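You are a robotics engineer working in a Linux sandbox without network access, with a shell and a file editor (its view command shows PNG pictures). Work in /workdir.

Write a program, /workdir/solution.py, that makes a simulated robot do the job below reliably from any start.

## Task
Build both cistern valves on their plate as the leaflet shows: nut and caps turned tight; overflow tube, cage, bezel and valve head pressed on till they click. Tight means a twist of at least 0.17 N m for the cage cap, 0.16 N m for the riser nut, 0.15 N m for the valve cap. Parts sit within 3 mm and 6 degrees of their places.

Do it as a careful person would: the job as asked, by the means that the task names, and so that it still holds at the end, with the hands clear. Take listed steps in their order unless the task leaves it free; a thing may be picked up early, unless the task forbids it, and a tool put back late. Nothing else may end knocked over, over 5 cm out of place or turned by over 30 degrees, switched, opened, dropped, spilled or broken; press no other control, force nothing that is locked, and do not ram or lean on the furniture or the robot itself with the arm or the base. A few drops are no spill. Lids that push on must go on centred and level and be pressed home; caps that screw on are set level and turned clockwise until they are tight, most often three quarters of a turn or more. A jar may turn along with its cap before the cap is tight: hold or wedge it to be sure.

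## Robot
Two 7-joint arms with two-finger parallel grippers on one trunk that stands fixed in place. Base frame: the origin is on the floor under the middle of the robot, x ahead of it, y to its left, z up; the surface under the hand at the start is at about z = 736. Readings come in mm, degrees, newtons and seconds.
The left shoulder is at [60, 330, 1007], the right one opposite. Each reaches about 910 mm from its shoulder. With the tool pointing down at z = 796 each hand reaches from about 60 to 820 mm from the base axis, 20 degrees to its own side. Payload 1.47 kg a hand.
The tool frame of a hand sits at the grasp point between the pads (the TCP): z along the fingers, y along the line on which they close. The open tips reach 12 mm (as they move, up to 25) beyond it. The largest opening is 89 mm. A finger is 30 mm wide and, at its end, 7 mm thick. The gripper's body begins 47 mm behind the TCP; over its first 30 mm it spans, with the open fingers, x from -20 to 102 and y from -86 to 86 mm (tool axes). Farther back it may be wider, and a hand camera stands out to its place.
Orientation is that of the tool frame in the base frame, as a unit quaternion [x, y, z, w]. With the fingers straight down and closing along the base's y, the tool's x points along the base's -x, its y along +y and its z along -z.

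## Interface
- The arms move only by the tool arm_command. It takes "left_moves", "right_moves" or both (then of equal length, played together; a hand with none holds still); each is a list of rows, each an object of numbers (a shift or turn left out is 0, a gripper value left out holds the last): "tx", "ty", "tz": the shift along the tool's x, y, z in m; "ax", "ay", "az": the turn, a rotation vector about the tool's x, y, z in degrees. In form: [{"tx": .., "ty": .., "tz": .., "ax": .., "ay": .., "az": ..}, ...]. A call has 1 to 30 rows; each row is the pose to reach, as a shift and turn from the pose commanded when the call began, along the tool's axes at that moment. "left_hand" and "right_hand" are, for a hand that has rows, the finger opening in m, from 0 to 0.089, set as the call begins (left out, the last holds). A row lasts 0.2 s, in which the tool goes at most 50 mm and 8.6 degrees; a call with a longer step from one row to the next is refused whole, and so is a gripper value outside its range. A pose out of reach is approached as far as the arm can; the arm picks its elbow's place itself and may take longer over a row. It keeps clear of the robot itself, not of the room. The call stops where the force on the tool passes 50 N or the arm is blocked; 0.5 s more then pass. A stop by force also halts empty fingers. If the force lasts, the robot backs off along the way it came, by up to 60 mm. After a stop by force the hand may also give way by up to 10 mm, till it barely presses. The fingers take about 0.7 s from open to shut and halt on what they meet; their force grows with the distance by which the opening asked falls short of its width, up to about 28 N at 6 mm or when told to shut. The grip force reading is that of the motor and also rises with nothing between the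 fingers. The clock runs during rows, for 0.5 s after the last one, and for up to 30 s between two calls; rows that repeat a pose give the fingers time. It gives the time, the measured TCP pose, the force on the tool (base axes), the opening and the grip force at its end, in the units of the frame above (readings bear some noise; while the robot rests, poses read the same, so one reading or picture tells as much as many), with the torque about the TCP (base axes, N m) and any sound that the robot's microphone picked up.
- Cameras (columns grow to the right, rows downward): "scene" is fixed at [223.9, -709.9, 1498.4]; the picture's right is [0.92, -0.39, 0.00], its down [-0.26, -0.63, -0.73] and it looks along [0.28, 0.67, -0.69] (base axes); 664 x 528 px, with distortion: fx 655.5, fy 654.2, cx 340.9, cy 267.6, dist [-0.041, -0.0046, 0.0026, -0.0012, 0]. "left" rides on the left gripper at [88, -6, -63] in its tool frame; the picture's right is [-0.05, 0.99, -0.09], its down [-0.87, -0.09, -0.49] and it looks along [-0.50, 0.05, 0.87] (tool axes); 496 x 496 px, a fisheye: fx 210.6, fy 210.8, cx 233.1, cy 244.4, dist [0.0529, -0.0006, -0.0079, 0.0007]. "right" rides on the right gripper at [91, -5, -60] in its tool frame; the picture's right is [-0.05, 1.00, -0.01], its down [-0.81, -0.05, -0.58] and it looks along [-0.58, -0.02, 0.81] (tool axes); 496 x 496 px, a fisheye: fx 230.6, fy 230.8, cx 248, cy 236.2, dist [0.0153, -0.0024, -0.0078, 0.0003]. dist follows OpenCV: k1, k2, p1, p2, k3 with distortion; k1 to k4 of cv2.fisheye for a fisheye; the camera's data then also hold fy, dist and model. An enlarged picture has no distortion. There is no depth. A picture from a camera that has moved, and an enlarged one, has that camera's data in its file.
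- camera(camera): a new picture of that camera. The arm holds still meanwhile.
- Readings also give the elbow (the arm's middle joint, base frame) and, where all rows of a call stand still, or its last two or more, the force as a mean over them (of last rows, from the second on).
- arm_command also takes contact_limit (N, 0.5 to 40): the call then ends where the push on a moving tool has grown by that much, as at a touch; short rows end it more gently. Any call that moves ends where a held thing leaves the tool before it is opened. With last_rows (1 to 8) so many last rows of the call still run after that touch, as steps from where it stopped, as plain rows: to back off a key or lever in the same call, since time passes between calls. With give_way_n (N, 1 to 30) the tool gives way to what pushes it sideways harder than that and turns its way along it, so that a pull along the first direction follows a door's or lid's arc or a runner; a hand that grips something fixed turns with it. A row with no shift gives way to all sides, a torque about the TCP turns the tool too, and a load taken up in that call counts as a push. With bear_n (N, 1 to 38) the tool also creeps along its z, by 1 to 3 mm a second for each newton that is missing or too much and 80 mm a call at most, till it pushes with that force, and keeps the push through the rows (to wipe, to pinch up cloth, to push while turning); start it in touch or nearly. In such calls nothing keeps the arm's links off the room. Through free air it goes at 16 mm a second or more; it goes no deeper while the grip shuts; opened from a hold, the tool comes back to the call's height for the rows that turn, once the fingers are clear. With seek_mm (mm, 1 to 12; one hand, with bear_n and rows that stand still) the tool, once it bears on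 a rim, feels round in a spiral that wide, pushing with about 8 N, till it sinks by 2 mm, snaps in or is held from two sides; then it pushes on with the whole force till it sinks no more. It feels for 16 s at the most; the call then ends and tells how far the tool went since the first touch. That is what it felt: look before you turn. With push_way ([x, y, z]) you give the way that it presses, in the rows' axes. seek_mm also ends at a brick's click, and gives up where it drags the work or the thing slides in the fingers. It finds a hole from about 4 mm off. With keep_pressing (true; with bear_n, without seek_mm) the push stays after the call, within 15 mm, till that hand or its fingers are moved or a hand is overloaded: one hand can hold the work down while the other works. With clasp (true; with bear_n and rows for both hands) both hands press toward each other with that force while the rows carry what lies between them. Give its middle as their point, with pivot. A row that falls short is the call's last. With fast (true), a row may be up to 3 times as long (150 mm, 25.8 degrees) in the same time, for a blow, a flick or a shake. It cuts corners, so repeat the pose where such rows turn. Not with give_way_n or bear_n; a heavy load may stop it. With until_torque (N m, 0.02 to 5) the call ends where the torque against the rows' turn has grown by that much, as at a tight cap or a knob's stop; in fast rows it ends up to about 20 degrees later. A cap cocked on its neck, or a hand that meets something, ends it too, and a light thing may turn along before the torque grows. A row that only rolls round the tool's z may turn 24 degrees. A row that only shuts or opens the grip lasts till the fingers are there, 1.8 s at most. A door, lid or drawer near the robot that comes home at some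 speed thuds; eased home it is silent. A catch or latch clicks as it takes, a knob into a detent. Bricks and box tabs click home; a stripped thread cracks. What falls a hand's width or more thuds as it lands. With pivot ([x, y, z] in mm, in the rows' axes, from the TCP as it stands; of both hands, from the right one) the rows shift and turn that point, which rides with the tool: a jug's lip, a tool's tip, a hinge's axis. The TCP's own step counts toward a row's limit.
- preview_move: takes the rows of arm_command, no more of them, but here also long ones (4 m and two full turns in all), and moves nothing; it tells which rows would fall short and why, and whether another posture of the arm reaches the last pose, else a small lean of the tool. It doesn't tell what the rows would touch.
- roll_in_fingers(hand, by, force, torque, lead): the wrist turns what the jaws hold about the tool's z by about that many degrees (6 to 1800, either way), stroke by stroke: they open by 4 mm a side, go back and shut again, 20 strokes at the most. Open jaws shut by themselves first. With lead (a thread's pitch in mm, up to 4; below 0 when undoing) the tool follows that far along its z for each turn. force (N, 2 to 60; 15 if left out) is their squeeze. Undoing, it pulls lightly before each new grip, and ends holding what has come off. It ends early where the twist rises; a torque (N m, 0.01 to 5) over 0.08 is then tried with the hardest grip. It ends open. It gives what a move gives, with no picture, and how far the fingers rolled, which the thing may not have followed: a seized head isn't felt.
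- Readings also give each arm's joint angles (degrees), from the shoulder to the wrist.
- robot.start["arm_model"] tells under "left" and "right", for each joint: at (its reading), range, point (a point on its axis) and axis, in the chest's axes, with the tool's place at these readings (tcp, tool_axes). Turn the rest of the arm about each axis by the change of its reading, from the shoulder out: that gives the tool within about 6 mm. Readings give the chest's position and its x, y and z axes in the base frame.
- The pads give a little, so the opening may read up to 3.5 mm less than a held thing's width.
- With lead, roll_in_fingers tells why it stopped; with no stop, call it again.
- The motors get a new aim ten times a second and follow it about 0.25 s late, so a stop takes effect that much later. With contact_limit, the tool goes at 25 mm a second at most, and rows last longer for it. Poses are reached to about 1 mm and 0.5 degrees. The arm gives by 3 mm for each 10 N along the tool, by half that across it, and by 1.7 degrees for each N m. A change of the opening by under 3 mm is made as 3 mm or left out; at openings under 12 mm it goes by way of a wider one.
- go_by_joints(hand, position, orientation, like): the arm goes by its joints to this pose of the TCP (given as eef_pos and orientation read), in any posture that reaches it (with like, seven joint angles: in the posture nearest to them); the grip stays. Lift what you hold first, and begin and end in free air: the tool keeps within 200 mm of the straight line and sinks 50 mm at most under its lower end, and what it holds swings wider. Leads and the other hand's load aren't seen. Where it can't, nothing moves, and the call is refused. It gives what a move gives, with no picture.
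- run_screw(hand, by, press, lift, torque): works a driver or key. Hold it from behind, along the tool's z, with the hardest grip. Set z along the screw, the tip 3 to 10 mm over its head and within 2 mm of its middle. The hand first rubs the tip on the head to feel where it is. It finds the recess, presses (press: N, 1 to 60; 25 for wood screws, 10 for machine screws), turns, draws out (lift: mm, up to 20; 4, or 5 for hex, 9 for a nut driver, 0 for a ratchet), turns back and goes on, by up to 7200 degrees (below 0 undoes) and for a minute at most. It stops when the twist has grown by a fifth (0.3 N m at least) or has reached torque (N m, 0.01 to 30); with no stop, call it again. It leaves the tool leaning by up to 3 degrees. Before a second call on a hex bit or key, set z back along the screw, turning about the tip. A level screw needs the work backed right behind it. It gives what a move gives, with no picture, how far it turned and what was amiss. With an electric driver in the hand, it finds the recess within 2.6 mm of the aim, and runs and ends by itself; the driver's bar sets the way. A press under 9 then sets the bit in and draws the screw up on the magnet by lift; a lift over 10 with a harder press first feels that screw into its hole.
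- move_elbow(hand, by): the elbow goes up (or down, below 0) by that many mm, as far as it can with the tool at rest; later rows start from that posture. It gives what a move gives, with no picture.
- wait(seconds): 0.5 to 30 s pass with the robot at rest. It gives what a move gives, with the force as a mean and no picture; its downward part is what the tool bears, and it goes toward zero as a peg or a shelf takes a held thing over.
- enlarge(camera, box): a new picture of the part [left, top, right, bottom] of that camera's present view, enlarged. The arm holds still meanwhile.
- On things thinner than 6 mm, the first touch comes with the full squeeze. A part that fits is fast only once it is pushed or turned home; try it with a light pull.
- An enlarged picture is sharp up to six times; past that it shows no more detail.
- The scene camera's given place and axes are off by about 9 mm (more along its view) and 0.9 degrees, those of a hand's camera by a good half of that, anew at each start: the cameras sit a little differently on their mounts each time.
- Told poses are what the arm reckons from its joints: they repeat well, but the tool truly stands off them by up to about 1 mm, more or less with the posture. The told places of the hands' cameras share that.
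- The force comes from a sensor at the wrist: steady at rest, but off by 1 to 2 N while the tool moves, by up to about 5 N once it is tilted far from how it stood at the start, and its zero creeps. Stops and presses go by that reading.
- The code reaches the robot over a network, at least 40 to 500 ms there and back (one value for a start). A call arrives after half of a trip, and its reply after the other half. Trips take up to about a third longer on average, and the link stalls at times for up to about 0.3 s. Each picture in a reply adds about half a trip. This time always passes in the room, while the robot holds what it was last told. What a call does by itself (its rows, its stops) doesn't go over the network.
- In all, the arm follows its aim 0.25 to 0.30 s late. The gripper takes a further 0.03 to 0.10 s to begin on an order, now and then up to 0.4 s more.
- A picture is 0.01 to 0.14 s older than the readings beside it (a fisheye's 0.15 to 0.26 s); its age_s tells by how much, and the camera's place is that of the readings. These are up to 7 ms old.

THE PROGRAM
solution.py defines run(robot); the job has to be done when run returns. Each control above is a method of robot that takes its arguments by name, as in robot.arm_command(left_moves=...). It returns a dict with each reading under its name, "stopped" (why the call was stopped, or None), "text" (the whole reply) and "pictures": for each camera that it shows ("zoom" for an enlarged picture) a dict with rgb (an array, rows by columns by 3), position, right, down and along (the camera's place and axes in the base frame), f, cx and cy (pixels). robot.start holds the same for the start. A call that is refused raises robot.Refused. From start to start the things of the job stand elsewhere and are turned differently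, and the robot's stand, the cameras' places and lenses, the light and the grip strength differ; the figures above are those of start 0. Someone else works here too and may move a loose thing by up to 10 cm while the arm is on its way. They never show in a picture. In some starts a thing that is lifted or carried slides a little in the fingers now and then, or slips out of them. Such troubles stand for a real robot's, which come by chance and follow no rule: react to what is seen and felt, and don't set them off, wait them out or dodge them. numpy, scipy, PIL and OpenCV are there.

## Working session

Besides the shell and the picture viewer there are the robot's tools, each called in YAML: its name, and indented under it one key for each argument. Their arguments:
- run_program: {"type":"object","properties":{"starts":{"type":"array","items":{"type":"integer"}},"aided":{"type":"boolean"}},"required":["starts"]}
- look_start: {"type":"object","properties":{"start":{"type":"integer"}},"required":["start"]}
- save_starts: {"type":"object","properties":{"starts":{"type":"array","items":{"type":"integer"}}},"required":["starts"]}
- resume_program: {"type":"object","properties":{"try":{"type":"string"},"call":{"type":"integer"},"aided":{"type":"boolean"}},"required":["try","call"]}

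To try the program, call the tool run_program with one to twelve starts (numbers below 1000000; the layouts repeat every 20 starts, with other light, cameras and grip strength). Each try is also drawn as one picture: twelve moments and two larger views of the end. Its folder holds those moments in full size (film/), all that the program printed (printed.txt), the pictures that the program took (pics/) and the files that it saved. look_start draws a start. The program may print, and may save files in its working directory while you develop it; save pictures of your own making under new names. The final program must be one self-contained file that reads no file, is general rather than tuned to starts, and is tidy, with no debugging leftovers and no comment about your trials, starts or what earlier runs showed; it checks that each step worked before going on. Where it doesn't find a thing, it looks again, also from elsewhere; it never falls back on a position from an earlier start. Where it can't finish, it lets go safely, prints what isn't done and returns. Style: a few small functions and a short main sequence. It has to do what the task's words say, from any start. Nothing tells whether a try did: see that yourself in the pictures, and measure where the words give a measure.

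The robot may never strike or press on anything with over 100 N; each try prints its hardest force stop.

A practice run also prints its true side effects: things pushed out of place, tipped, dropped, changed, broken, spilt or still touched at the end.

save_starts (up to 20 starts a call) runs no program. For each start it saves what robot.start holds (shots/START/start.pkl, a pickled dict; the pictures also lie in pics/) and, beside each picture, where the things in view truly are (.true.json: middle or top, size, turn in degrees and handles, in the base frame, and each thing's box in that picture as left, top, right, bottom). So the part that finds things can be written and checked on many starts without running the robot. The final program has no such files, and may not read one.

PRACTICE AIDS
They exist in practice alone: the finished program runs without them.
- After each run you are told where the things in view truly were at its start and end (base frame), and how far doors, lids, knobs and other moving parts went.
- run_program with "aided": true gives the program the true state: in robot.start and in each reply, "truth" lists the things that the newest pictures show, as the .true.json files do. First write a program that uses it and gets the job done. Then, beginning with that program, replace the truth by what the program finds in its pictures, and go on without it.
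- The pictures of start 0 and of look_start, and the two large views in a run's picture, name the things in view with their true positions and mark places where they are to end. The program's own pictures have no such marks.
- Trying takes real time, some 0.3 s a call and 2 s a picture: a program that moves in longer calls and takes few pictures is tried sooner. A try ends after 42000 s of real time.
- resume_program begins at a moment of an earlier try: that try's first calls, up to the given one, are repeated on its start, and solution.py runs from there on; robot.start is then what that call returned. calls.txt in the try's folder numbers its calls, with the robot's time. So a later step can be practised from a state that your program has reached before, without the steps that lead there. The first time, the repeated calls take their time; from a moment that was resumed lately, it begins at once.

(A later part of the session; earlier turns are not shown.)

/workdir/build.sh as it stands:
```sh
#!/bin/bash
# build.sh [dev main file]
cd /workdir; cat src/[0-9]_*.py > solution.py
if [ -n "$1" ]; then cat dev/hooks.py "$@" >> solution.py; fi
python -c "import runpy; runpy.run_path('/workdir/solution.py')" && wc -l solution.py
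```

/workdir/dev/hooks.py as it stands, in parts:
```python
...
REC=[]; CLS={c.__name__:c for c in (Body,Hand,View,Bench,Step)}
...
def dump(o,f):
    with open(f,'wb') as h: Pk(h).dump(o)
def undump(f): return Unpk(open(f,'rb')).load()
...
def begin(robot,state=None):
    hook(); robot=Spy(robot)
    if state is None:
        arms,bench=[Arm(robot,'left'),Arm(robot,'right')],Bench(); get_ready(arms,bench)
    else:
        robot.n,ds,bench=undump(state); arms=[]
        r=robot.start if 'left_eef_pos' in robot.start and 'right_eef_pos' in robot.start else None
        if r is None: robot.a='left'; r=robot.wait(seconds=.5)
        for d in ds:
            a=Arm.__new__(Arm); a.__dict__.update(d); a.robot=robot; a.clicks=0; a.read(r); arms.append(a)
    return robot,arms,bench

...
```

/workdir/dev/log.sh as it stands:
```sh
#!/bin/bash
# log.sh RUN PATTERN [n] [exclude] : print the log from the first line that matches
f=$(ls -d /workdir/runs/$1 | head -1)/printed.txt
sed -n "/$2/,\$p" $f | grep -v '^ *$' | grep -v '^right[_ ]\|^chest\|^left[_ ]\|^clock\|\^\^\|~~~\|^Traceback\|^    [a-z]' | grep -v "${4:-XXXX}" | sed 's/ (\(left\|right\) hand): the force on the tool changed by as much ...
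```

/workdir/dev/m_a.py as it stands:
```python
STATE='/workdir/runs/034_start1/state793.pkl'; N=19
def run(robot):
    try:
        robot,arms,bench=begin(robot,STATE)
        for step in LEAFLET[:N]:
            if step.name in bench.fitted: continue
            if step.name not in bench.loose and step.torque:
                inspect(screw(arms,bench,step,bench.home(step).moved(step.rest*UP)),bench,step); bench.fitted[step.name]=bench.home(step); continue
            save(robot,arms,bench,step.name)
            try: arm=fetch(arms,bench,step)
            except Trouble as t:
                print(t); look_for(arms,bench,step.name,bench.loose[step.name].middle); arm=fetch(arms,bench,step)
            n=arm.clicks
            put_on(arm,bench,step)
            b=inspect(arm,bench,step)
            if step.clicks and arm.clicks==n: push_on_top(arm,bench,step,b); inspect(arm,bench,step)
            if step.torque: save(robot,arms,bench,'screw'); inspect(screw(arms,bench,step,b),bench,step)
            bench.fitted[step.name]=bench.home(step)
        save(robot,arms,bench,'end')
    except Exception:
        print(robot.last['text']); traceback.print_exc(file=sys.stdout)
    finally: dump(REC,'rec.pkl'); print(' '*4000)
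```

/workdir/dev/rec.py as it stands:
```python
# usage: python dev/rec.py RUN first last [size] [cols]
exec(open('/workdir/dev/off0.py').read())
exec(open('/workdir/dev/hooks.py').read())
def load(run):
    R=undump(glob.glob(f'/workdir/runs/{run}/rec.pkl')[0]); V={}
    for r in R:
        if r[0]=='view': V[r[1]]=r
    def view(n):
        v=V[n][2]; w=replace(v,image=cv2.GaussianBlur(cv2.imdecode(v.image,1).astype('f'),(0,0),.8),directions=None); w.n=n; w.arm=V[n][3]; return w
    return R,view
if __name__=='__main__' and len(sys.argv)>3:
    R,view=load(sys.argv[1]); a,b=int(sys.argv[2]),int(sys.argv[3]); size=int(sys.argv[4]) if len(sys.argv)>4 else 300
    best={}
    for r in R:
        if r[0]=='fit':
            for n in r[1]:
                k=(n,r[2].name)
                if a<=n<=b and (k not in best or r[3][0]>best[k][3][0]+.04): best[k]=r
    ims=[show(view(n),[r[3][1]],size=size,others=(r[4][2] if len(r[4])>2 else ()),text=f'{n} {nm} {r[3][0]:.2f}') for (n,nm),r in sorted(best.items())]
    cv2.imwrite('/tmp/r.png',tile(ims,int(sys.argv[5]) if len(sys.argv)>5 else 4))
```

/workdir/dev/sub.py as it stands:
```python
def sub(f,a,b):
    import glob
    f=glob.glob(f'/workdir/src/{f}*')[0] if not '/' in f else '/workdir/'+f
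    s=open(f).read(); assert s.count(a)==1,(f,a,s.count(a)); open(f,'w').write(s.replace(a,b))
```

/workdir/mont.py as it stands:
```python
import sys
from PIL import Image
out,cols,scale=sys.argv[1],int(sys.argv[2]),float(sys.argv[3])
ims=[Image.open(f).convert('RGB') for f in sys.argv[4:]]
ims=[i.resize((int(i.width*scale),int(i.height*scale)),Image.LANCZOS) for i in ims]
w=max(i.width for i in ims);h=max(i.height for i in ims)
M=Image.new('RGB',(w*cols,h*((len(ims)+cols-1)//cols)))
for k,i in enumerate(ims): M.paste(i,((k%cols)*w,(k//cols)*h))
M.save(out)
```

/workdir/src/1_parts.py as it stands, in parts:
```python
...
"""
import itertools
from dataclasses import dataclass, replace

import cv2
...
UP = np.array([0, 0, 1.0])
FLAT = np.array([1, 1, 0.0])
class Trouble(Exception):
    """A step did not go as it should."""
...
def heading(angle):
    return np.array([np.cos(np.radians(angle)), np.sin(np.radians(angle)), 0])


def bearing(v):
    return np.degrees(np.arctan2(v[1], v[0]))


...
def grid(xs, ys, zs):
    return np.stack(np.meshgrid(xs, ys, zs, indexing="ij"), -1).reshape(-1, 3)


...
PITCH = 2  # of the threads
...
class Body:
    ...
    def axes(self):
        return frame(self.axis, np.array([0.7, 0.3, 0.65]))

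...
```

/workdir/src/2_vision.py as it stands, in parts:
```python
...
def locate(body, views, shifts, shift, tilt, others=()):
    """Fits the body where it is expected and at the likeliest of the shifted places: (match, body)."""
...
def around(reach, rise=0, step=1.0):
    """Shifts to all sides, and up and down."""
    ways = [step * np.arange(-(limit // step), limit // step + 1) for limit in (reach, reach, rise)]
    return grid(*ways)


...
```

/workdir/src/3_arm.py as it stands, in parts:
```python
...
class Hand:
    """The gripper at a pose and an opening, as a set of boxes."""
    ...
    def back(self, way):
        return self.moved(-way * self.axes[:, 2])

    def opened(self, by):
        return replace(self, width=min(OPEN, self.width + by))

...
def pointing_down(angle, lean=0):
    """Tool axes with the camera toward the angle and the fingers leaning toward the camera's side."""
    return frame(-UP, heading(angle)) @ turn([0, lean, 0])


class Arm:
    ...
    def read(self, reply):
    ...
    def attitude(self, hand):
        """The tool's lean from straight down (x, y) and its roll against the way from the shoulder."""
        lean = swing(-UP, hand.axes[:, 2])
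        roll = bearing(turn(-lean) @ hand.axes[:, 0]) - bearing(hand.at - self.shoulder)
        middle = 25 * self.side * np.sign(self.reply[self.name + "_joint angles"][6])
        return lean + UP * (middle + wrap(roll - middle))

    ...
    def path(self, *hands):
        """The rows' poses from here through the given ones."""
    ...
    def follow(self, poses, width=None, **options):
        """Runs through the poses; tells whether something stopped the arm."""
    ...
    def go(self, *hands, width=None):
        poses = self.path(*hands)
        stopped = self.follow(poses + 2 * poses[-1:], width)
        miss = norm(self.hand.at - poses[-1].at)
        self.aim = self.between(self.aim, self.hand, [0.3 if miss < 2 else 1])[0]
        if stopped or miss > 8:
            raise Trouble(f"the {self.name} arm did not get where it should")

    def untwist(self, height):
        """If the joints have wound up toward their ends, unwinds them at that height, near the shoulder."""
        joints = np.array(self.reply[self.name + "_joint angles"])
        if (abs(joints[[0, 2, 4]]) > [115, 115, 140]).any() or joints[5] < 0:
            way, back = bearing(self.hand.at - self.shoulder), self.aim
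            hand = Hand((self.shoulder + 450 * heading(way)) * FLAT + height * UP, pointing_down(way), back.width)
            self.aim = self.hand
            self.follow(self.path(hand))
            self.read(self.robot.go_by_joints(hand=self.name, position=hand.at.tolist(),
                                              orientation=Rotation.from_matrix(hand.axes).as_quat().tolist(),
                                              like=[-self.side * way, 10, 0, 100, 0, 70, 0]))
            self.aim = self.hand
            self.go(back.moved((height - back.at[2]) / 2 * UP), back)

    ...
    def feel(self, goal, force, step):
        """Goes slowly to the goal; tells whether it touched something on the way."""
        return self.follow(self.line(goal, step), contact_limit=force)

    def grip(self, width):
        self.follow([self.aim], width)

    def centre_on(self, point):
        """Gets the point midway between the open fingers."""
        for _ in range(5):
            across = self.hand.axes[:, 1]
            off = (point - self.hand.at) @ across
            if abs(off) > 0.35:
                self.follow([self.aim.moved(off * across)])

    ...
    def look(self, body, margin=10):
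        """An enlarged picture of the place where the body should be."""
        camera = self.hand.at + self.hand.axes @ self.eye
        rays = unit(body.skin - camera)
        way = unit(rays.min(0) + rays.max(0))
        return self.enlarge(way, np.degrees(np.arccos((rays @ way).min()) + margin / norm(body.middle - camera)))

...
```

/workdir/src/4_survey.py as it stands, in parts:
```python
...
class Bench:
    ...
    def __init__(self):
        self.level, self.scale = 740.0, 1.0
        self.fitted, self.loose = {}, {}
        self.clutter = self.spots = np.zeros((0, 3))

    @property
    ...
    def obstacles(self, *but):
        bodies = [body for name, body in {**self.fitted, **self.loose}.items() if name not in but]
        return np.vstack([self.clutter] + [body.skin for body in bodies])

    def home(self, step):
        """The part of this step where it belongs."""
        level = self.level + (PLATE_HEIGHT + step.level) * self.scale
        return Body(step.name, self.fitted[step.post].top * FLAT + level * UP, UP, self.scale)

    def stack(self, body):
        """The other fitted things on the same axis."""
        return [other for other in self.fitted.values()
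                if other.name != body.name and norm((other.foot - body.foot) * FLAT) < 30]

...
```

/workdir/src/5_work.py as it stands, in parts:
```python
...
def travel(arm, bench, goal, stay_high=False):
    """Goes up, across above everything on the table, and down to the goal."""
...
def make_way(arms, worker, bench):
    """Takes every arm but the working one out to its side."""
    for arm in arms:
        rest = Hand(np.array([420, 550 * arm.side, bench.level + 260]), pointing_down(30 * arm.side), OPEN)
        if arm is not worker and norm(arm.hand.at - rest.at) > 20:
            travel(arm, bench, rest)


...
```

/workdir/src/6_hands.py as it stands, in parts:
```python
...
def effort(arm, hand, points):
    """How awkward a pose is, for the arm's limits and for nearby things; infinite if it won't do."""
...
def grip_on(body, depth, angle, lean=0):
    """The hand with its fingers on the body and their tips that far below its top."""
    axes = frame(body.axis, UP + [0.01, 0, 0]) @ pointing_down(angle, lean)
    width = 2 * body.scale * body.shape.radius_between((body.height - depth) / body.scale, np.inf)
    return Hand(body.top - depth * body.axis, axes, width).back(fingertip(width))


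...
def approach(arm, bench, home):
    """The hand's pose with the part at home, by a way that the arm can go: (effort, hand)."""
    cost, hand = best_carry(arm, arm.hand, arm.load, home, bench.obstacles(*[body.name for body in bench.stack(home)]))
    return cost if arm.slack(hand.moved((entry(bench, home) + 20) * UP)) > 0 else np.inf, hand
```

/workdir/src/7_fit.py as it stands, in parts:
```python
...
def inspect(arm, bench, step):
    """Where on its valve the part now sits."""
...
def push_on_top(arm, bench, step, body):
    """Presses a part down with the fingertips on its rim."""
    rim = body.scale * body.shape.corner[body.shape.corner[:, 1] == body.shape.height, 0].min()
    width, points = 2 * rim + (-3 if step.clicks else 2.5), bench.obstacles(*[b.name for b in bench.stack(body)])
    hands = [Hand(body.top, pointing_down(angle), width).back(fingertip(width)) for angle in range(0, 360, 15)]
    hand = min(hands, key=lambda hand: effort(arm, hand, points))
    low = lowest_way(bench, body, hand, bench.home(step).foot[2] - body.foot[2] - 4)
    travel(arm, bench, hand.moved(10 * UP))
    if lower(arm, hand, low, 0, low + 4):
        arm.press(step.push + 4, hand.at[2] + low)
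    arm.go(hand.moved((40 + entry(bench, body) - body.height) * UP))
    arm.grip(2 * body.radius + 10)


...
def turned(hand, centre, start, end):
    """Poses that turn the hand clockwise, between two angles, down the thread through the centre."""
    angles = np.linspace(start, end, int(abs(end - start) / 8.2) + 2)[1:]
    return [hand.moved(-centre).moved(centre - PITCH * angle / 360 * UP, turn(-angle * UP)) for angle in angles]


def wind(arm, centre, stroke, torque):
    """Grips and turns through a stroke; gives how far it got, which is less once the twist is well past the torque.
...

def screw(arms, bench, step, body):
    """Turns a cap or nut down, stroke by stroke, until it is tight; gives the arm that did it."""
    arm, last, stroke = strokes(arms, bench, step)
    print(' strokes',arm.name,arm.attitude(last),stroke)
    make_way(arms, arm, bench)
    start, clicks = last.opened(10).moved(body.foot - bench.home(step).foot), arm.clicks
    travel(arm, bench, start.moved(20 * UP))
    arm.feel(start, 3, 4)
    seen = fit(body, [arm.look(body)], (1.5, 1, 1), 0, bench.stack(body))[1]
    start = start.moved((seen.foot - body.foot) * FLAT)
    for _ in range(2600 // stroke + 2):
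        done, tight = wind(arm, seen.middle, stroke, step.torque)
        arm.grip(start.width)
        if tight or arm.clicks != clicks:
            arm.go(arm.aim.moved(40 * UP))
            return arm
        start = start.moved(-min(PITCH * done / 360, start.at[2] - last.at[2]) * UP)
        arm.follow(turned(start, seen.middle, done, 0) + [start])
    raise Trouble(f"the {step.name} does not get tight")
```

```bash
cd /workdir && dev/log.sh 036_start1 . 90 "fit \|'contact_limit': 4"
```

```text
F 5 0.03/6(1) 0.04/5(1) 0.02/6(1) 0.02/4(1) 0.02/6(1) 0.01/4(0) 0.02/6(0) dz -0.7
 TRUE valve cap [504.0, -106.0, 877.0] yaw 47.0 tilt 0 levels [126.83 144.92]
 TRUE valve head [505.0, -106.0, 859.0] yaw -54.0 tilt 0 levels [102.72 131.86]
F 5 0.02/6(1) 0.02/5(1) 0.02/6(1) 0.02/5(1) 0.01/5(2) 0.01/4(2) 0.02/5(1) dz -1.1
 TRUE valve cap [504.0, -106.0, 876.0] yaw -121.0 tilt 0 levels [125.83 143.91]
 TRUE valve head [504.0, -106.0, 859.0] yaw -64.0 tilt 0 levels [102.72 131.86]
F 10 0.01/10(2) -0.01/10(2) 0.01/10(2) 0.02/9(2) 0.04/9(3) 0.02/9(1) 0.01/10(1) dz -0.7
 TRUE valve cap [504.0, -105.0, 875.0] yaw 72.0 tilt 0 levels [125.83 142.91]
 TRUE valve head [504.0, -105.0, 859.0] yaw -70.0 tilt 0 levels [102.72 131.86]
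F 10 0.02/10(1) 0.02/10(3) 0.02/10(1) 0.01/9(2) 0.01/9(2) 0.01/11(2) 0.01/9(2) dz -0.9
 TRUE valve cap [505.0, -107.0, 875.0] yaw -96.0 tilt 1 levels [124.82 142.91]
 TRUE valve head [505.0, -106.0, 859.0] yaw -75.0 tilt 1 levels [102.72 131.86]
F 15 0.02/13(1) 0.10/14(2) 0.12/14(2) 0.14/14(1) 0.09/16(2) 0.17/16(1) 0.07/16(2) dz -1.1
 TRUE valve cap [504.0, -106.0, 874.0] yaw 97.0 tilt 0 levels [123.82 141.9 ]
 TRUE valve head [504.0, -106.0, 859.0] yaw 168.0 tilt 0 levels [102.72 131.86]
F 15 0.12/14(3) 0.07/14(2) 0.10/13(2) 0.12/15(1) 0.14/15(2) 0.11/14(1) 0.05/14(2) dz -0.9
 TRUE valve cap [505.0, -106.0, 874.0] yaw -70.0 tilt 0 levels [123.82 141.9 ]
 TRUE valve head [505.0, -106.0, 859.0] yaw 1.0 tilt 0 levels [102.72 131.86]
F 20 0.12/18(3) 0.14/19(5) 0.14/19(4) 0.11/18(4) 0.10/18(3) 0.12/19(3) 0.07/19(3) dz -1.6
 TRUE valve cap [504.0, -106.0, 874.0] yaw 122.0 tilt 0 levels [123.82 141.9 ]
 TRUE valve head [504.0, -106.0, 859.0] yaw -161.0 tilt 0 levels [102.72 131.86]
F 24 0.11/15(2) 0.11/17(3) 0.23/19(4) 0.19/20(4) 0.18/18(2) 0.13/20(2) 0.18/22(2) dz -4.3
 TRUE valve cap [505.0, -106.0, 874.0] yaw -37.0 tilt 0 levels [123.82 141.9 ]
 TRUE valve head [505.0, -106.0, 859.0] yaw 42.0 tilt 0 levels [102.72 131.86]
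== end at call 1012, 1658s
```

```bash
cd /workdir && cat > /tmp/e.py <<'EOF'
import sys; sys.path.insert(0,'/workdir/dev')
from sub import sub
sub('1_','"valve head", 120.3, 6.5, 4','"valve head", 123.4, 6.5, 4')
sub('3_','''    def moved(self, shift, rotation=np.eye(3)):
        return Hand(''','''    @property
    def skin(self):
        points = [grid(*np.linspace(low, high, 8).T) for low, high in self.boxes]
        return self.at + np.vstack(points) @ self.axes.T

    def moved(self, shift, rotation=np.eye(3)):
        return Hand(''')
sub('7_','''def strokes(arms, bench, step):
    """The longest easy clockwise stroke on a cap or nut: (arm, the hand's first pose, degrees)."""
    body, points, options = bench.home(step), bench.obstacles(step.name), []
''','''def steady(arms, bench):
    """Grips the valve head from the side, as the riser would turn with the cap; gives the arm that does."""
    head = bench.fitted["valve head"]
    arm = min(arms, key=lambda arm: arm.side * (bench.fitted["seat"].foot - head.foot)[1])
    points = bench.obstacles(head.name, *[body.name for body in bench.stack(head)])
    hands = [grip_on(head, 0.9 * head.height, angle * arm.side, 90).back(-7) for angle in range(50, 121, 10)]
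    hand = min(hands, key=lambda hand: effort(arm, hand.opened(16), points))
    make_way(arms, arm, bench)
    travel(arm, bench, hand.opened(16).back(45))
    match, seen = locate(head, [arm.look(head)], around(4, 0) @ hand.axes.T, (1, 0.1, 1), 0, bench.stack(head))
    print(' steady',match,seen.foot-head.foot,arm.reply[arm.name+'_joint angles'])
    if match < 0.3 or arm.feel(hand.moved(seen.foot - head.foot), 5, 4):
        raise Trouble("the valve head cannot be held")
    arm.centre_on(seen.middle)
    arm.grip(0)
    return arm


def strokes(arms, bench, step, points):
    """The longest easy clockwise stroke on a cap or nut: (arm, the hand's first pose, degrees)."""
    body, options = bench.home(step), []
''')
sub('7_','''depth = body.height - 3 - lean / 6 if lean else step.hold * body.scale - 1''','''depth = body.height - 9 if lean else step.hold * body.scale - 1''')
sub('7_','''    arm, last, stroke = strokes(arms, bench, step)
''','''    points = bench.obstacles(step.name)
    if step.post == "valve head" and len(arms) == 2:
        holder = steady(arms, bench)
        bench.clutter, old = np.vstack([bench.clutter, holder.hand.skin]), bench.clutter
        arm = screw([a for a in arms if a is not holder], bench, step, body)
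        bench.clutter = old
        holder.grip(holder.hand.width + 16)
        holder.go(holder.aim.back(45))
        return arm
    arm, last, stroke = strokes(arms, bench, step, points)
''')
EOF
python /tmp/e.py && sed -i "s#^STATE=.*#STATE='/workdir/runs/035_start1/state839.pkl'; N=19#; s#        for step in LEAFLET\[:N\]:#        robot.loud=True\n&#" dev/m_a.py && ./build.sh dev/m_a.py
```

```text
1399 solution.py
```

resume_program:
  try: "035_start1"
  call: 839
  aided: true

```text
start 1: the program ran to its end; ended at 1445 s after 4 calls; force stops 1, the hardest at 60 N; side effects: outlet bezel is still touched; picture: runs/037_start1/film.png
truly, at the start (base frame, mm): outlet seal middle [369.0, -340.0, 740.0], turned -61.0 degrees; half flush float middle [668.0, -175.0, 744.0], turned 117.0 degrees; float spacer middle [528.0, -521.0, 740.0], turned 84.0 degrees; full flush float middle [597.0, -430.0, 740.0], turned -10.0 degrees; ring button middle [438.0, 221.0, 743.0], turned 143.0 degrees; centre button middle [321.0, -424.0, 744.0], turned 123.0 degrees; cone washer middle [548.0, 130.0, 735.0], turned 42.0 degrees; grit filter middle [707.0, 114.0, 742.0], turned -158.0 degrees; riser pipe middle [472.0, -191.0, 776.0], turned 167.0 degrees; float stop middle [663.0, -92.0, 738.0], turned 174.0 degrees; fill float middle [424.0, 132.0, 751.0], turned -77.0 degrees; diaphragm middle [607.0, -87.0, 739.0], turned 87.0 degrees; overflow tube middle [332.0, 98.0, 748.0], turned 176.0 degrees; valve cage middle [777.0, 219.0, 764.0], turned -137.0 degrees; cage cap middle [385.0, 331.0, 743.0], turned 14.0 degrees; button bezel middle [399.0, -74.0, 745.0], turned 24.0 degrees
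truly, at the end (base frame, mm): outlet seal middle [512.0, 19.0, 757.0], turned -33.0 degrees; centre button middle [321.0, -424.0, 744.0], turned 123.0 degrees; riser pipe middle [504.0, -106.0, 813.0], turned 166.0 degrees; fill float middle [504.0, -106.0, 809.0], turned -132.0 degrees; valve cage middle [513.0, 19.0, 809.0], turned 76.0 degrees; cage cap middle [513.0, 19.0, 869.0], turned -136.0 degrees; button bezel middle [513.0, 19.0, 886.0], turned -96.0 degrees; riser nut middle [504.0, -106.0, 764.0], turned 70.0 degrees; valve head middle [504.0, -106.0, 859.0], turned -34.0 degrees; valve cap middle [504.0, -106.0, 878.0], turned -145.0 degrees; tube holder middle [601.0, 188.0, 738.0], turned -90.0 degrees; leaflet middle [836.0, -158.0, 858.0], turned -98.0 degrees
```

```bash
cd /workdir && sed -i '/robot.loud=True/d' dev/m_a.py; dev/log.sh 037_start1 . 70 "fit \|'contact_limit': 4\|arm_ . {}.*[0-9] *$"
```

```text
 #843 1445s arm_ r {} 6 [467.9, -56.8, 898.9] F [-1.0, -0.5, 1.6] M [0.09, -0.01, 0.06] w 51.6 0.1 stop 5 (right hand): the force on the tool passed its limit at 60 {'heard': 'pop', 'stops so far': '1, the hardest at 60 N'}
heard: pop
stops so far: 1, the hardest at 60 N
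stop 5 (right hand): the force on the tool passed its limit at 60 N (the readings are from after the stop); the commanded pose is now the measured one
 line 1385, in run
 line 1268, in screw
 line 1208, in steady
 line 836, in travel
 line 599, in go
<run_path>.Trouble: the right arm did not get where it should
```

```bash
cd /workdir && cat > /tmp/e.py <<'EOF'
import sys; sys.path.insert(0,'/workdir/dev')
from sub import sub
sub('6_','''def carried(hand,''','''def easiest(arm, hands, points):
    cost, hand = min(((effort(arm, hand, points), hand) for hand in hands), key=first)
    if cost == np.inf:
        raise Trouble(f"no room for the {arm.name} hand")
    return hand


def carried(hand,''')
sub('7_','''    hands = [grip_on(head, 0.9 * head.height, angle * arm.side, 90).back(-7) for angle in range(50, 121, 10)]
    hand = min(hands, key=lambda hand: effort(arm, hand.opened(16), points))
''','''    hands = [grip_on(head, 0.9 * head.height, -angle * arm.side, 90) for angle in range(60, 121, 10)]
    hand = easiest(arm, [hand.opened(16).back(-7) for hand in hands], points)
''')
sub('7_','travel(arm, bench, hand.opened(16).back(45))','travel(arm, bench, hand.back(45))')
sub('7_','''    hand = min(hands, key=lambda hand: effort(arm, hand, points))
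''','''    hand = easiest(arm, hands, points)
''')
EOF
python /tmp/e.py && ./build.sh dev/m_a.py
```

```text
1405 solution.py
```

resume_program:
  try: "035_start1"
  call: 839
  aided: true

```text
start 1: the program ran to its end; ended at 1597 s after 111 calls; force stops 0; side effects: outlet ring is still touched; picture: runs/038_start1/film.png
truly, at the start (base frame, mm): outlet seal middle [369.0, -340.0, 740.0], turned -61.0 degrees; half flush float middle [668.0, -175.0, 744.0], turned 117.0 degrees; float spacer middle [528.0, -521.0, 740.0], turned 84.0 degrees; full flush float middle [597.0, -430.0, 740.0], turned -10.0 degrees; ring button middle [438.0, 221.0, 743.0], turned 143.0 degrees; centre button middle [321.0, -424.0, 744.0], turned 123.0 degrees; cone washer middle [548.0, 130.0, 735.0], turned 42.0 degrees; grit filter middle [707.0, 114.0, 742.0], turned -158.0 degrees; riser pipe middle [472.0, -191.0, 776.0], turned 167.0 degrees; float stop middle [663.0, -92.0, 738.0], turned 174.0 degrees; fill float middle [424.0, 132.0, 751.0], turned -77.0 degrees; diaphragm middle [607.0, -87.0, 739.0], turned 87.0 degrees; overflow tube middle [332.0, 98.0, 748.0], turned 176.0 degrees; valve cage middle [777.0, 219.0, 764.0], turned -137.0 degrees; cage cap middle [385.0, 331.0, 743.0], turned 14.0 degrees; button bezel middle [399.0, -74.0, 745.0], turned 24.0 degrees
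truly, at the end (base frame, mm): outlet seal middle [512.0, 19.0, 757.0], turned -33.0 degrees; ring button middle [430.0, 76.0, 1081.0], turned -152.0 degrees; centre button middle [321.0, -424.0, 744.0], turned 123.0 degrees; riser pipe middle [504.0, -106.0, 813.0], turned 165.0 degrees; float stop middle [504.0, -106.0, 782.0], turned 41.0 degrees; fill float middle [504.0, -106.0, 809.0], turned -132.0 degrees; valve cage middle [513.0, 19.0, 809.0], turned 76.0 degrees; cage cap middle [513.0, 19.0, 869.0], turned -136.0 degrees; button bezel middle [513.0, 19.0, 886.0], turned -96.0 degrees; riser nut middle [504.0, -106.0, 764.0], turned 70.0 degrees; valve head middle [504.0, -106.0, 859.0], turned -35.0 degrees; valve cap middle [504.0, -106.0, 874.0], turned -145.0 degrees; tube holder middle [601.0, 188.0, 738.0], turned -90.0 degrees
```

```bash
cd /workdir && dev/log.sh 038_start1 . 70 "fit \|'contact_limit': 4\|arm_ . {}.*[0-9] *$"
```

```text
 steady 0.3619474264066681 [-1.87 1.08 -1.34] [11.7, 25.6, -18.6, 149.5, 115.7, 94.7, -170.9]
 strokes left [0. 0. 144.43] 90
 24:0.02(1) 48:0.04(2) 72:0.05(2) 90:0.02(1)
 24:0.04(0) 48:0.03(2) 72:0.04(2) 90:0.04(3)
 24:0.01(0) 48:0.03(1) 72:0.02(3) 90:0.03(2)
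 24:0.02(1) 48:0.02(2) 72:0.03(1) 90:0.01(1)
 24:0.04(0) 48:0.01(2) 72:0.02(1) 90:0.05(2)
 24:0.02(1) 48:0.02(1) 72:0.01(1) 90:0.04(3)
 24:0.01(0) 48:-0.01(1) 72:0.03(3) 90:0.03(2)
 24:0.02(2) 48:0.01(2) 72:0.02(2) #925 1560s arm_ l {'until_torque': np.float64(0.13)} 3 [505.4, -105.5, 900.6] F [0.6, -2.4, -0.2] M [0.26, -0.09, 0.05] w 43.9 27.3 stop 3 (left hand): the torque grew by the amount asked; the comm 
 89:0.03(1) 91:0.51(1)
 after 0.72 col 0.3 [0.13 -0.32 0.45] level 123.8
 TRUE valve cap [504.0, -106.0, 874.0] yaw -145.0 tilt 0 levels [123.82 141.9 ]
== ring button at call 931, 1566s
 grip left [438.52 220.02 771.9 ] [0. -0. -83.8] w 38.2 14
 measure 0.81 col 2.2 [-0.14 0.18 -0.01]
 #942 1588s arm_ l {'left_hand': 0.0} 1 [438.8, 219.7, 772.4] F [-0.8, -2.0, 2.7] M [0.26, 0.02, 0.04] w 38.4 28.1 
 held [0.27 0.38 41.5 ] [0.17 -0.03]
 line 1397, in run
 line 1158, in put_on
 line 1035, in measure
 line 835, in travel
 line 609, in untwist
 orientation=Rotation.from_matrix(hand.axes).as_quat().tolist(),
 like=[-self.side * way, 10, 0, 100, 0, 70, 0]))
 line 1308, in call
Refused: it found no way there; nothing moved
```

```bash
cd /workdir && grep -a "joint angles\|eef_pos\|held" runs/038_start1/printed.txt | cut -c1-200; tail -5 runs/038_start1/calls.txt | cut -c1-400; ls runs/038_start1/film; python dev/rec.py 038_start1 839 856 500 2;  python mont.py /tmp/m.png 2 1 runs/038_start1/film/05_*.png /tmp/r.png
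```

```text
  held [ 0.27  0.38 41.5 ] [ 0.17 -0.03] q [-69.0, 35.9, 83.8, 140.6, -51.4, 48.2, -46.6]
left_eef_pos: [431.7, 75.3, 1112.3]
left_joint angles: [-70.0, 14.4, 114.1, 98.1, -13.1, 87.8, 10.9]
right_eef_pos: [418.6, -548.8, 993.0]
right_joint angles: [-24.6, -10.9, -6.4, 124.3, -1.3, 65.9, -0.2]
945 1592.8 s arm_command
946 1594.1 s arm_command
947 1594.2 s enlarge
948 1595.8 s arm_command
949 1597.3 s arm_command
00_1433s.png
01_1433s.png
02_1509s.png
03_1509s.png
04_1509s.png
05_1509s.png
06_1589s.png
07_1589s.png
08_1589s.png
09_1589s.png
10_1597s.png
11_1597s.png
```

View /tmp/m.png

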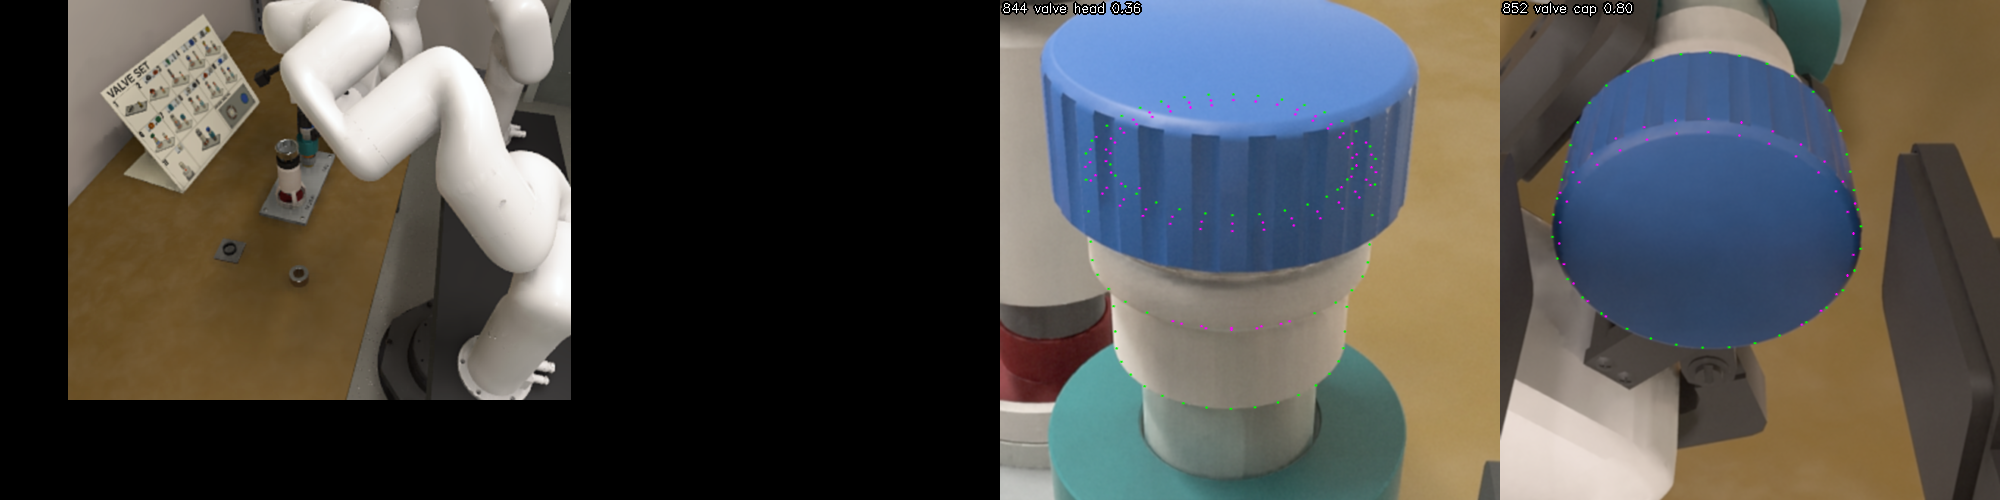

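```bash
cd /workdir && cat > dev/m_x.py <<'EOF'
def run(robot):
    try:
        robot,arms,bench=begin(robot,'/workdir/runs/038_start1/state931.pkl')
        arm=arms[0]; way=bearing(arm.hand.at-arm.shoulder)
        for r,dz,dw,like in ((450,0,0,[-way,-5,0,98,0,86,0]),(450,-80,0,None),(520,0,0,None),(520,-60,0,None),(450,0,20,None),(450,60,0,None),(450,0,0,[-20,5,60,98,0,86,0])):
            hand = Hand((arm.shoulder + r * heading(way+dw)) * FLAT + (bench.level+380+dz) * UP, pointing_down(way+dw), 0)
            try:
                x=robot.go_by_joints(hand='left', position=hand.at.tolist(),orientation=Rotation.from_matrix(hand.axes).as_quat().tolist(),like=like or [-(way+dw), 10, 0, 100, 0, 70, 0])
                print(r,dz,dw,like,'ok',x['text'][-300:]); break
            except robot.Refused as e: print(r,dz,dw,like,e)
    except Exception:
        print(robot.last['text']); traceback.print_exc(file=sys.stdout)
    finally: dump(REC,'rec.pkl'); print(' '*4000)
EOF
./build.sh dev/m_x.py
```

```text
1396 solution.py
```

resume_program:
  try: "038_start1"
  call: 949

```text
start 1: the program ran to its end; ended at 1598 s after 7 calls; force stops 0; side effects: outlet ring is still touched; picture: runs/039_start1/film.png
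truly, at the start (base frame, mm): outlet seal middle [369.0, -340.0, 740.0], turned -61.0 degrees; half flush float middle [668.0, -175.0, 744.0], turned 117.0 degrees; float spacer middle [528.0, -521.0, 740.0], turned 84.0 degrees; full flush float middle [597.0, -430.0, 740.0], turned -10.0 degrees; ring button middle [438.0, 221.0, 743.0], turned 143.0 degrees; centre button middle [321.0, -424.0, 744.0], turned 123.0 degrees; cone washer middle [548.0, 130.0, 735.0], turned 42.0 degrees; grit filter middle [707.0, 114.0, 742.0], turned -158.0 degrees; riser pipe middle [472.0, -191.0, 776.0], turned 167.0 degrees; float stop middle [663.0, -92.0, 738.0], turned 174.0 degrees; fill float middle [424.0, 132.0, 751.0], turned -77.0 degrees; diaphragm middle [607.0, -87.0, 739.0], turned 87.0 degrees; overflow tube middle [332.0, 98.0, 748.0], turned 176.0 degrees; valve cage middle [777.0, 219.0, 764.0], turned -137.0 degrees; cage cap middle [385.0, 331.0, 743.0], turned 14.0 degrees; button bezel middle [399.0, -74.0, 745.0], turned 24.0 degrees
truly, at the end (base frame, mm): outlet seal middle [512.0, 19.0, 757.0], turned -33.0 degrees; ring button middle [430.0, 75.0, 1081.0], turned -152.0 degrees; centre button middle [321.0, -424.0, 744.0], turned 123.0 degrees; riser pipe middle [504.0, -106.0, 813.0], turned 165.0 degrees; float stop middle [504.0, -106.0, 782.0], turned 41.0 degrees; fill float middle [504.0, -106.0, 809.0], turned -132.0 degrees; valve cage middle [513.0, 19.0, 809.0], turned 76.0 degrees; cage cap middle [513.0, 19.0, 869.0], turned -136.0 degrees; button bezel middle [513.0, 19.0, 886.0], turned -96.0 degrees; riser nut middle [504.0, -106.0, 764.0], turned 70.0 degrees; valve head middle [504.0, -106.0, 859.0], turned -35.0 degrees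; valve cap middle [504.0, -106.0, 874.0], turned -145.0 degrees; tube holder middle [601.0, 188.0, 738.0], turned -90.0 degrees
```

```bash
cd /workdir && dev/log.sh 039_start1 . 30
```

```text
450 0 0 [np.float64(34.40574276652471), -5, 0, 98, 0, 86, 0] it found no way there; nothing moved
450 -80 0 None it found no way there; nothing moved
520 0 0 None it found no way there; nothing moved
520 -60 0 None it found no way there; nothing moved
450 0 20 None it found no way there; nothing moved
450 60 0 None it found no way there; nothing moved
450 0 0 [-20, 5, 60, 98, 0, 86, 0] it found no way there; nothing moved
```

```bash
cd /workdir && grep -a -B1 "untwist" runs/0[123]*/printed.txt | cut -c1-170 | head -30; cat > dev/m_x.py <<'EOF'
def run(robot):
    try:
        robot,arms,bench=begin(robot,'/workdir/runs/038_start1/state931.pkl')
        arm=arms[0]; way=bearing(arm.hand.at-arm.shoulder); arm.aim=arm.hand
        def t(tag,arm,like,dz=5):
            try:
                x=robot.go_by_joints(hand=arm.name, position=(arm.hand.at+dz*UP).tolist(),orientation=Rotation.from_matrix(arm.hand.axes).as_quat().tolist(),like=like)
                print(tag,'ok'); arm.read(x); arm.aim=arm.hand
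            except robot.Refused as e: print(tag,e)
        t('same',arm,arm.reply['left_joint angles'])
        t('right',arms[1],arm.reply['right_joint angles'])
        print(arm.reply['left_elbow'])
        for k in range(2):
            x=robot.move_elbow(hand='left',by=200); arm.read(x); print(x['left_joint angles'],x['left_elbow'],x['clock'])
        t('after elbow',arm,[-way,10,0,100,0,70,0])
    except Exception:
        print(robot.last['text']); traceback.print_exc(file=sys.stdout)
    finally: dump(REC,'rec.pkl'); print(' '*4000)
EOF
./build.sh dev/m_x.py
```

```text
runs/026_start1/printed.txt-  #409 ['right: row 17 (row 17: joint 1 at its end (1 is at the shoulder); short by 12.0 mm and 6.0 degrees)'] [175.5, -75.8, -91.8, 40.3, -79
runs/026_start1/printed.txt:  #411 untwist right [20.8, -4.8, -2.6, 98.5, -0.4, 86.4, 0.1] None
--
runs/030_start1/printed.txt- truth [('valve cage', 78.0, 0, [752.0, 869.0]), ('cage cap', -135.0, 0, [858.0, 882.0])]
runs/030_start1/printed.txt:  #797 untwist left [32.7, -5.2, 1.1, 99.1, 0.2, 85.9, -0.2] None
--
runs/030_start1/printed.txt- truth [('valve cage', 77.0, 0, [750.0, 868.0]), ('cage cap', -135.0, 0, [857.0, 881.0])]
runs/030_start1/printed.txt:  #815 untwist left [36.8, -4.9, -2.4, 98.6, -0.3, 86.3, 0.2] None
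--
runs/030_start1/printed.txt- truth [('valve cage', 77.0, 0, [752.0, 869.0]), ('cage cap', -135.0, 0, [858.0, 882.0])]
runs/030_start1/printed.txt:  #834 untwist left [33.0, -5.0, 0.7, 98.8, 0.3, 86.0, -0.3] None
--
runs/030_start1/printed.txt- truth [('valve cage', 77.0, 0, [750.0, 868.0]), ('cage cap', -135.0, 0, [857.0, 881.0])]
runs/030_start1/printed.txt:  #852 untwist left [35.5, -4.8, -1.1, 98.6, -0.1, 86.3, 0.2] None
--
runs/030_start1/printed.txt- truth [('valve cage', 77.0, 0, [752.0, 869.0]), ('cage cap', -135.0, 0, [858.0, 882.0])]
runs/030_start1/printed.txt:  #885 untwist left [33.2, -5.2, 0.6, 99.0, 0.0, 85.9, 0.0] None
--
runs/033_start1/printed.txt-give [0 2 3 1 1 1 1 1 1 2 1 1] rms 1.6 [ 0.    0.   46.34] [-0.46  1.27  0.01] 15.5
runs/033_start1/printed.txt:  #698 untwist left [34.1, -5.0, -0.4, 98.8, 0.1, 86.1, -0.2] None
--
runs/033_start1/printed.txt-  press #710 [ 34.   806.65] 813.2:3(3) 813.1:7(2) 813.1:11(3) 813.0:14(4) 813.0:19(6) 812.9:20(4) 812.9:24(5)snap 812.8:-1(3) drift [0.4 0.3]
runs/033_start1/printed.txt:  #715 untwist left [35.5, -5.0, -0.8, 98.7, -0.2, 86.3, 0.0] None
--
runs/038_start1/printed.txt-  File "solution.py", line 835, in travel
runs/038_start1/printed.txt:    arm.untwist(bench.level + 380)
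runs/038_start1/printed.txt-    ~~~~~~~~~~~^^^^^^^^^^^^^^^^^^^
runs/038_start1/printed.txt:  File "solution.py", line 609, in untwist
1401 solution.py
```

resume_program:
  try: "038_start1"
  call: 949

```text
start 1: the program ran to its end; ended at 1601 s after 5 calls; force stops 0; side effects: outlet ring is still touched; picture: runs/040_start1/film.png
truly, at the start (base frame, mm): outlet seal middle [369.0, -340.0, 740.0], turned -61.0 degrees; half flush float middle [668.0, -175.0, 744.0], turned 117.0 degrees; float spacer middle [528.0, -521.0, 740.0], turned 84.0 degrees; full flush float middle [597.0, -430.0, 740.0], turned -10.0 degrees; ring button middle [438.0, 221.0, 743.0], turned 143.0 degrees; centre button middle [321.0, -424.0, 744.0], turned 123.0 degrees; cone washer middle [548.0, 130.0, 735.0], turned 42.0 degrees; grit filter middle [707.0, 114.0, 742.0], turned -158.0 degrees; riser pipe middle [472.0, -191.0, 776.0], turned 167.0 degrees; float stop middle [663.0, -92.0, 738.0], turned 174.0 degrees; fill float middle [424.0, 132.0, 751.0], turned -77.0 degrees; diaphragm middle [607.0, -87.0, 739.0], turned 87.0 degrees; overflow tube middle [332.0, 98.0, 748.0], turned 176.0 degrees; valve cage middle [777.0, 219.0, 764.0], turned -137.0 degrees; cage cap middle [385.0, 331.0, 743.0], turned 14.0 degrees; button bezel middle [399.0, -74.0, 745.0], turned 24.0 degrees
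truly, at the end (base frame, mm): outlet seal middle [512.0, 19.0, 757.0], turned -33.0 degrees; ring button middle [430.0, 76.0, 1086.0], turned -152.0 degrees; centre button middle [321.0, -424.0, 744.0], turned 123.0 degrees; riser pipe middle [504.0, -106.0, 813.0], turned 165.0 degrees; float stop middle [504.0, -106.0, 782.0], turned 41.0 degrees; fill float middle [504.0, -106.0, 809.0], turned -132.0 degrees; valve cage middle [513.0, 19.0, 809.0], turned 76.0 degrees; cage cap middle [513.0, 19.0, 869.0], turned -136.0 degrees; button bezel middle [513.0, 19.0, 886.0], turned -96.0 degrees; riser nut middle [504.0, -106.0, 764.0], turned 70.0 degrees; valve head middle [504.0, -106.0, 859.0], turned -35.0 degrees; valve cap middle [504.0, -106.0, 874.0], turned -145.0 degrees; tube holder middle [601.0, 188.0, 738.0], turned -90.0 degrees
```

```bash
cd /workdir && dev/log.sh 040_start1 . 30
```

```text
 #932 untwist left [-66.8, 15.8, 112.4, 97.2, -14.7, 89.0, 12.2] None
same ok
 #933 untwist right [-24.6, -11.1, -6.4, 123.8, -1.3, 66.6, -0.2] None
[127.9, 366.9, 1294.1]
 #934 ['left row 1'] [-24.6, -11.1, -6.4, 123.8, -1.3, 66.6, -0.2]
[-77.9, 10.7, 119.3, 97.4, -9.4, 87.9, 7.9] [111.0, 349.0, 1300.1] 1600.3
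 #935 ['left row 1'] [-24.6, -11.1, -6.4, 123.8, -1.3, 66.6, -0.2]
[-77.8, 10.8, 119.3, 97.4, -9.5, 87.9, 7.9] [111.0, 349.0, 1300.1] 1601.3
after elbow it found no way there; nothing moved
```

```bash
cd /workdir && cat > /tmp/e.py <<'EOF'
import sys; sys.path.insert(0,'/workdir/dev')
from sub import sub
sub('3_','''            self.read(self.robot.go_by_joints(hand=self.name, position=hand.at.tolist(),
                                              orientation=Rotation.from_matrix(hand.axes).as_quat().tolist(),
                                              like=[-self.side * way, 10, 0, 100, 0, 70, 0]))
''','''            with suppress(self.robot.Refused):
                self.read(self.robot.go_by_joints(hand=self.name, position=hand.at.tolist(),
                                                  orientation=Rotation.from_matrix(hand.axes).as_quat().tolist(),
                                                  like=[-self.side * way, 10, 0, 100, 0, 70, 0]))
''')
sub('3_','''> [115, 115, 140]).any() or''','''> (155 if self.held else [115, 115, 140])).any() or''')
sub('1_','import itertools\n','import itertools\nfrom contextlib import suppress\n')
s=open('/workdir/src/7_fit.py').read()
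a=s.index('def steady('); b=s.index('def strokes(')
s=s[:a]+'''def steady(arms, bench, cap):
    """Grips the valve head from the side, as the riser would turn with the cap; gives the arm that does."""
    head = bench.fitted["valve head"]
    arm = min(arms, key=lambda arm: arm.side * (bench.fitted["seat"].foot - head.foot)[1])
    hands = [grip_on(head, 0.9 * head.height, -angle * arm.side, 90) for angle in (70, 80, 90)]
    hand = easiest(arm, [hand.opened(16).back(-7) for hand in hands], bench.beside(cap))
    make_way(arms, arm, bench)
    travel(arm, bench, hand.back(45))
    match, seen = locate(head, [arm.look(head)], around(4) @ hand.axes.T, (1, 0.1, 1), 0, [cap, *bench.stack(head)])
    print(' steady',match,seen.foot-head.foot,arm.reply[arm.name+'_joint angles'])
    if match < 0.3 or arm.feel(hand.moved((seen.foot - head.foot) * [1, 1, 0.5]), 5, 4):
        raise Trouble("the valve head cannot be held")
    arm.centre_on(seen.middle)
    arm.grip(0)
    return arm


'''+s[b:]
a=s.index('def screw(')
s=s[:a]+'''def screw(arms, bench, step, body):
    """Turns a cap or nut down, stroke by stroke, until it is tight; gives the arm that did it."""
    arm, last, stroke = strokes(arms, bench, step)
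    print(' strokes',arm.name,arm.attitude(last),stroke)
    make_way(arms, arm, bench)
    start, clicks = last.opened(10).moved(body.foot - bench.home(step).foot), arm.clicks
    travel(arm, bench, start.moved(20 * UP))
    arm.feel(start, 3, 4)
    seen = locate(body, [arm.look(body)], around(3), (1.5, 1, 1), 0, bench.stack(body))[1]
    start = start.moved((seen.foot - body.foot) * FLAT)
    for _ in range(2600 // stroke + 2):
        done, tight = wind(arm, seen.middle, stroke, step.torque)
        arm.grip(start.width)
        if tight or arm.clicks != clicks:
            arm.go(arm.aim.moved(40 * UP))
            return arm
        start = start.moved(-min(PITCH * done / 360, start.at[2] - last.at[2]) * UP)
        arm.follow(turned(start, seen.middle, done, 0) + [start])
    raise Trouble(f"the {step.name} does not get tight")


def tighten(arms, bench, step, body):
    """Screws a cap or nut tight, with the other hand's help where it takes that; gives the arm that turned."""
    if step.post != "valve head":
        return screw(arms, bench, step, body)
    holder = steady(arms, bench, body)
    bench.hands = [holder.hand]
    arm = screw([arm for arm in arms if arm is not holder], bench, step, body)
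    holder.grip(holder.hand.width + 16)
    holder.go(holder.aim.back(150))
    bench.hands = []
    return arm
'''
s=s.replace('''def strokes(arms, bench, step, points):''','''def strokes(arms, bench, step):''').replace('''body, options = bench.home(step), []''','''body, points, options = bench.home(step), bench.obstacles(step.name), []''')
s=s.replace("bench.obstacles(*[b.name for b in bench.stack(body)])","bench.beside(body)")
open('/workdir/src/7_fit.py','w').write(s)
sub('6_','bench.obstacles(*[body.name for body in bench.stack(home)])','bench.beside(home)')
sub('4_','''        return np.vstack([self.clutter] + [body.skin for body in bodies])
''','''        return np.vstack([self.clutter] + [thing.skin for thing in bodies + self.hands])

    def beside(self, body):
        """The obstacles other than the body and the valve that it is on."""
        return self.obstacles(body.name, *[other.name for other in self.stack(body)])
''')
sub('4_','''        self.fitted, self.loose = {}, {}
''','''        self.fitted, self.loose = {}, {}
        self.hands = []  # that hold a valve meanwhile
''')
sub('dev/hooks.py',"robot.n,ds,bench=undump(state); arms=[]","robot.n,ds,bench=undump(state); arms=[]; bench.hands=[]")
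sub('dev/m_a.py',"inspect(screw(arms,bench,step,b)","inspect(tighten(arms,bench,step,b)")
sub('dev/m_a.py',"inspect(screw(arms,bench,step,bench","inspect(tighten(arms,bench,step,bench")
EOF
python /tmp/e.py && sed -i "s#^STATE=.*#STATE='/workdir/runs/038_start1/state931.pkl'; N=19#" dev/m_a.py && ./build.sh dev/m_a.py
```

```text
1415 solution.py
```

resume_program:
  try: "038_start1"
  call: 931
  aided: true

```text
start 1: the program ran to its end; ended at 1688 s after 60 calls; force stops 0; side effects: none; picture: runs/041_start1/film.png
truly, at the start (base frame, mm): outlet seal middle [369.0, -340.0, 740.0], turned -61.0 degrees; half flush float middle [668.0, -175.0, 744.0], turned 117.0 degrees; float spacer middle [528.0, -521.0, 740.0], turned 84.0 degrees; full flush float middle [597.0, -430.0, 740.0], turned -10.0 degrees; ring button middle [438.0, 221.0, 743.0], turned 143.0 degrees; centre button middle [321.0, -424.0, 744.0], turned 123.0 degrees; cone washer middle [548.0, 130.0, 735.0], turned 42.0 degrees; grit filter middle [707.0, 114.0, 742.0], turned -158.0 degrees; riser pipe middle [472.0, -191.0, 776.0], turned 167.0 degrees; float stop middle [663.0, -92.0, 738.0], turned 174.0 degrees; fill float middle [424.0, 132.0, 751.0], turned -77.0 degrees; diaphragm middle [607.0, -87.0, 739.0], turned 87.0 degrees; overflow tube middle [332.0, 98.0, 748.0], turned 176.0 degrees; valve cage middle [777.0, 219.0, 764.0], turned -137.0 degrees; cage cap middle [385.0, 331.0, 743.0], turned 14.0 degrees; button bezel middle [399.0, -74.0, 745.0], turned 24.0 degrees
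truly, at the end (base frame, mm): outlet seal middle [512.0, 19.0, 757.0], turned -33.0 degrees; ring button middle [512.0, 20.0, 898.0], turned -159.0 degrees; centre button middle [512.0, 20.0, 899.0], turned -102.0 degrees; riser pipe middle [504.0, -106.0, 813.0], turned 165.0 degrees; float stop middle [504.0, -106.0, 782.0], turned 41.0 degrees; fill float middle [504.0, -106.0, 809.0], turned -132.0 degrees; valve cage middle [512.0, 19.0, 810.0], turned 82.0 degrees; cage cap middle [512.0, 19.0, 870.0], turned -130.0 degrees; button bezel middle [512.0, 19.0, 887.0], turned -90.0 degrees; riser nut middle [504.0, -106.0, 764.0], turned 70.0 degrees; valve head middle [504.0, -106.0, 859.0], turned -35.0 degrees; valve cap middle [504.0, -106.0, 874.0], turned -145.0 degrees; tube holder middle [601.0, 188.0, 738.0], turned -90.0 degrees; leaflet middle [836.0, -158.0, 858.0], turned -98.0 degrees
```

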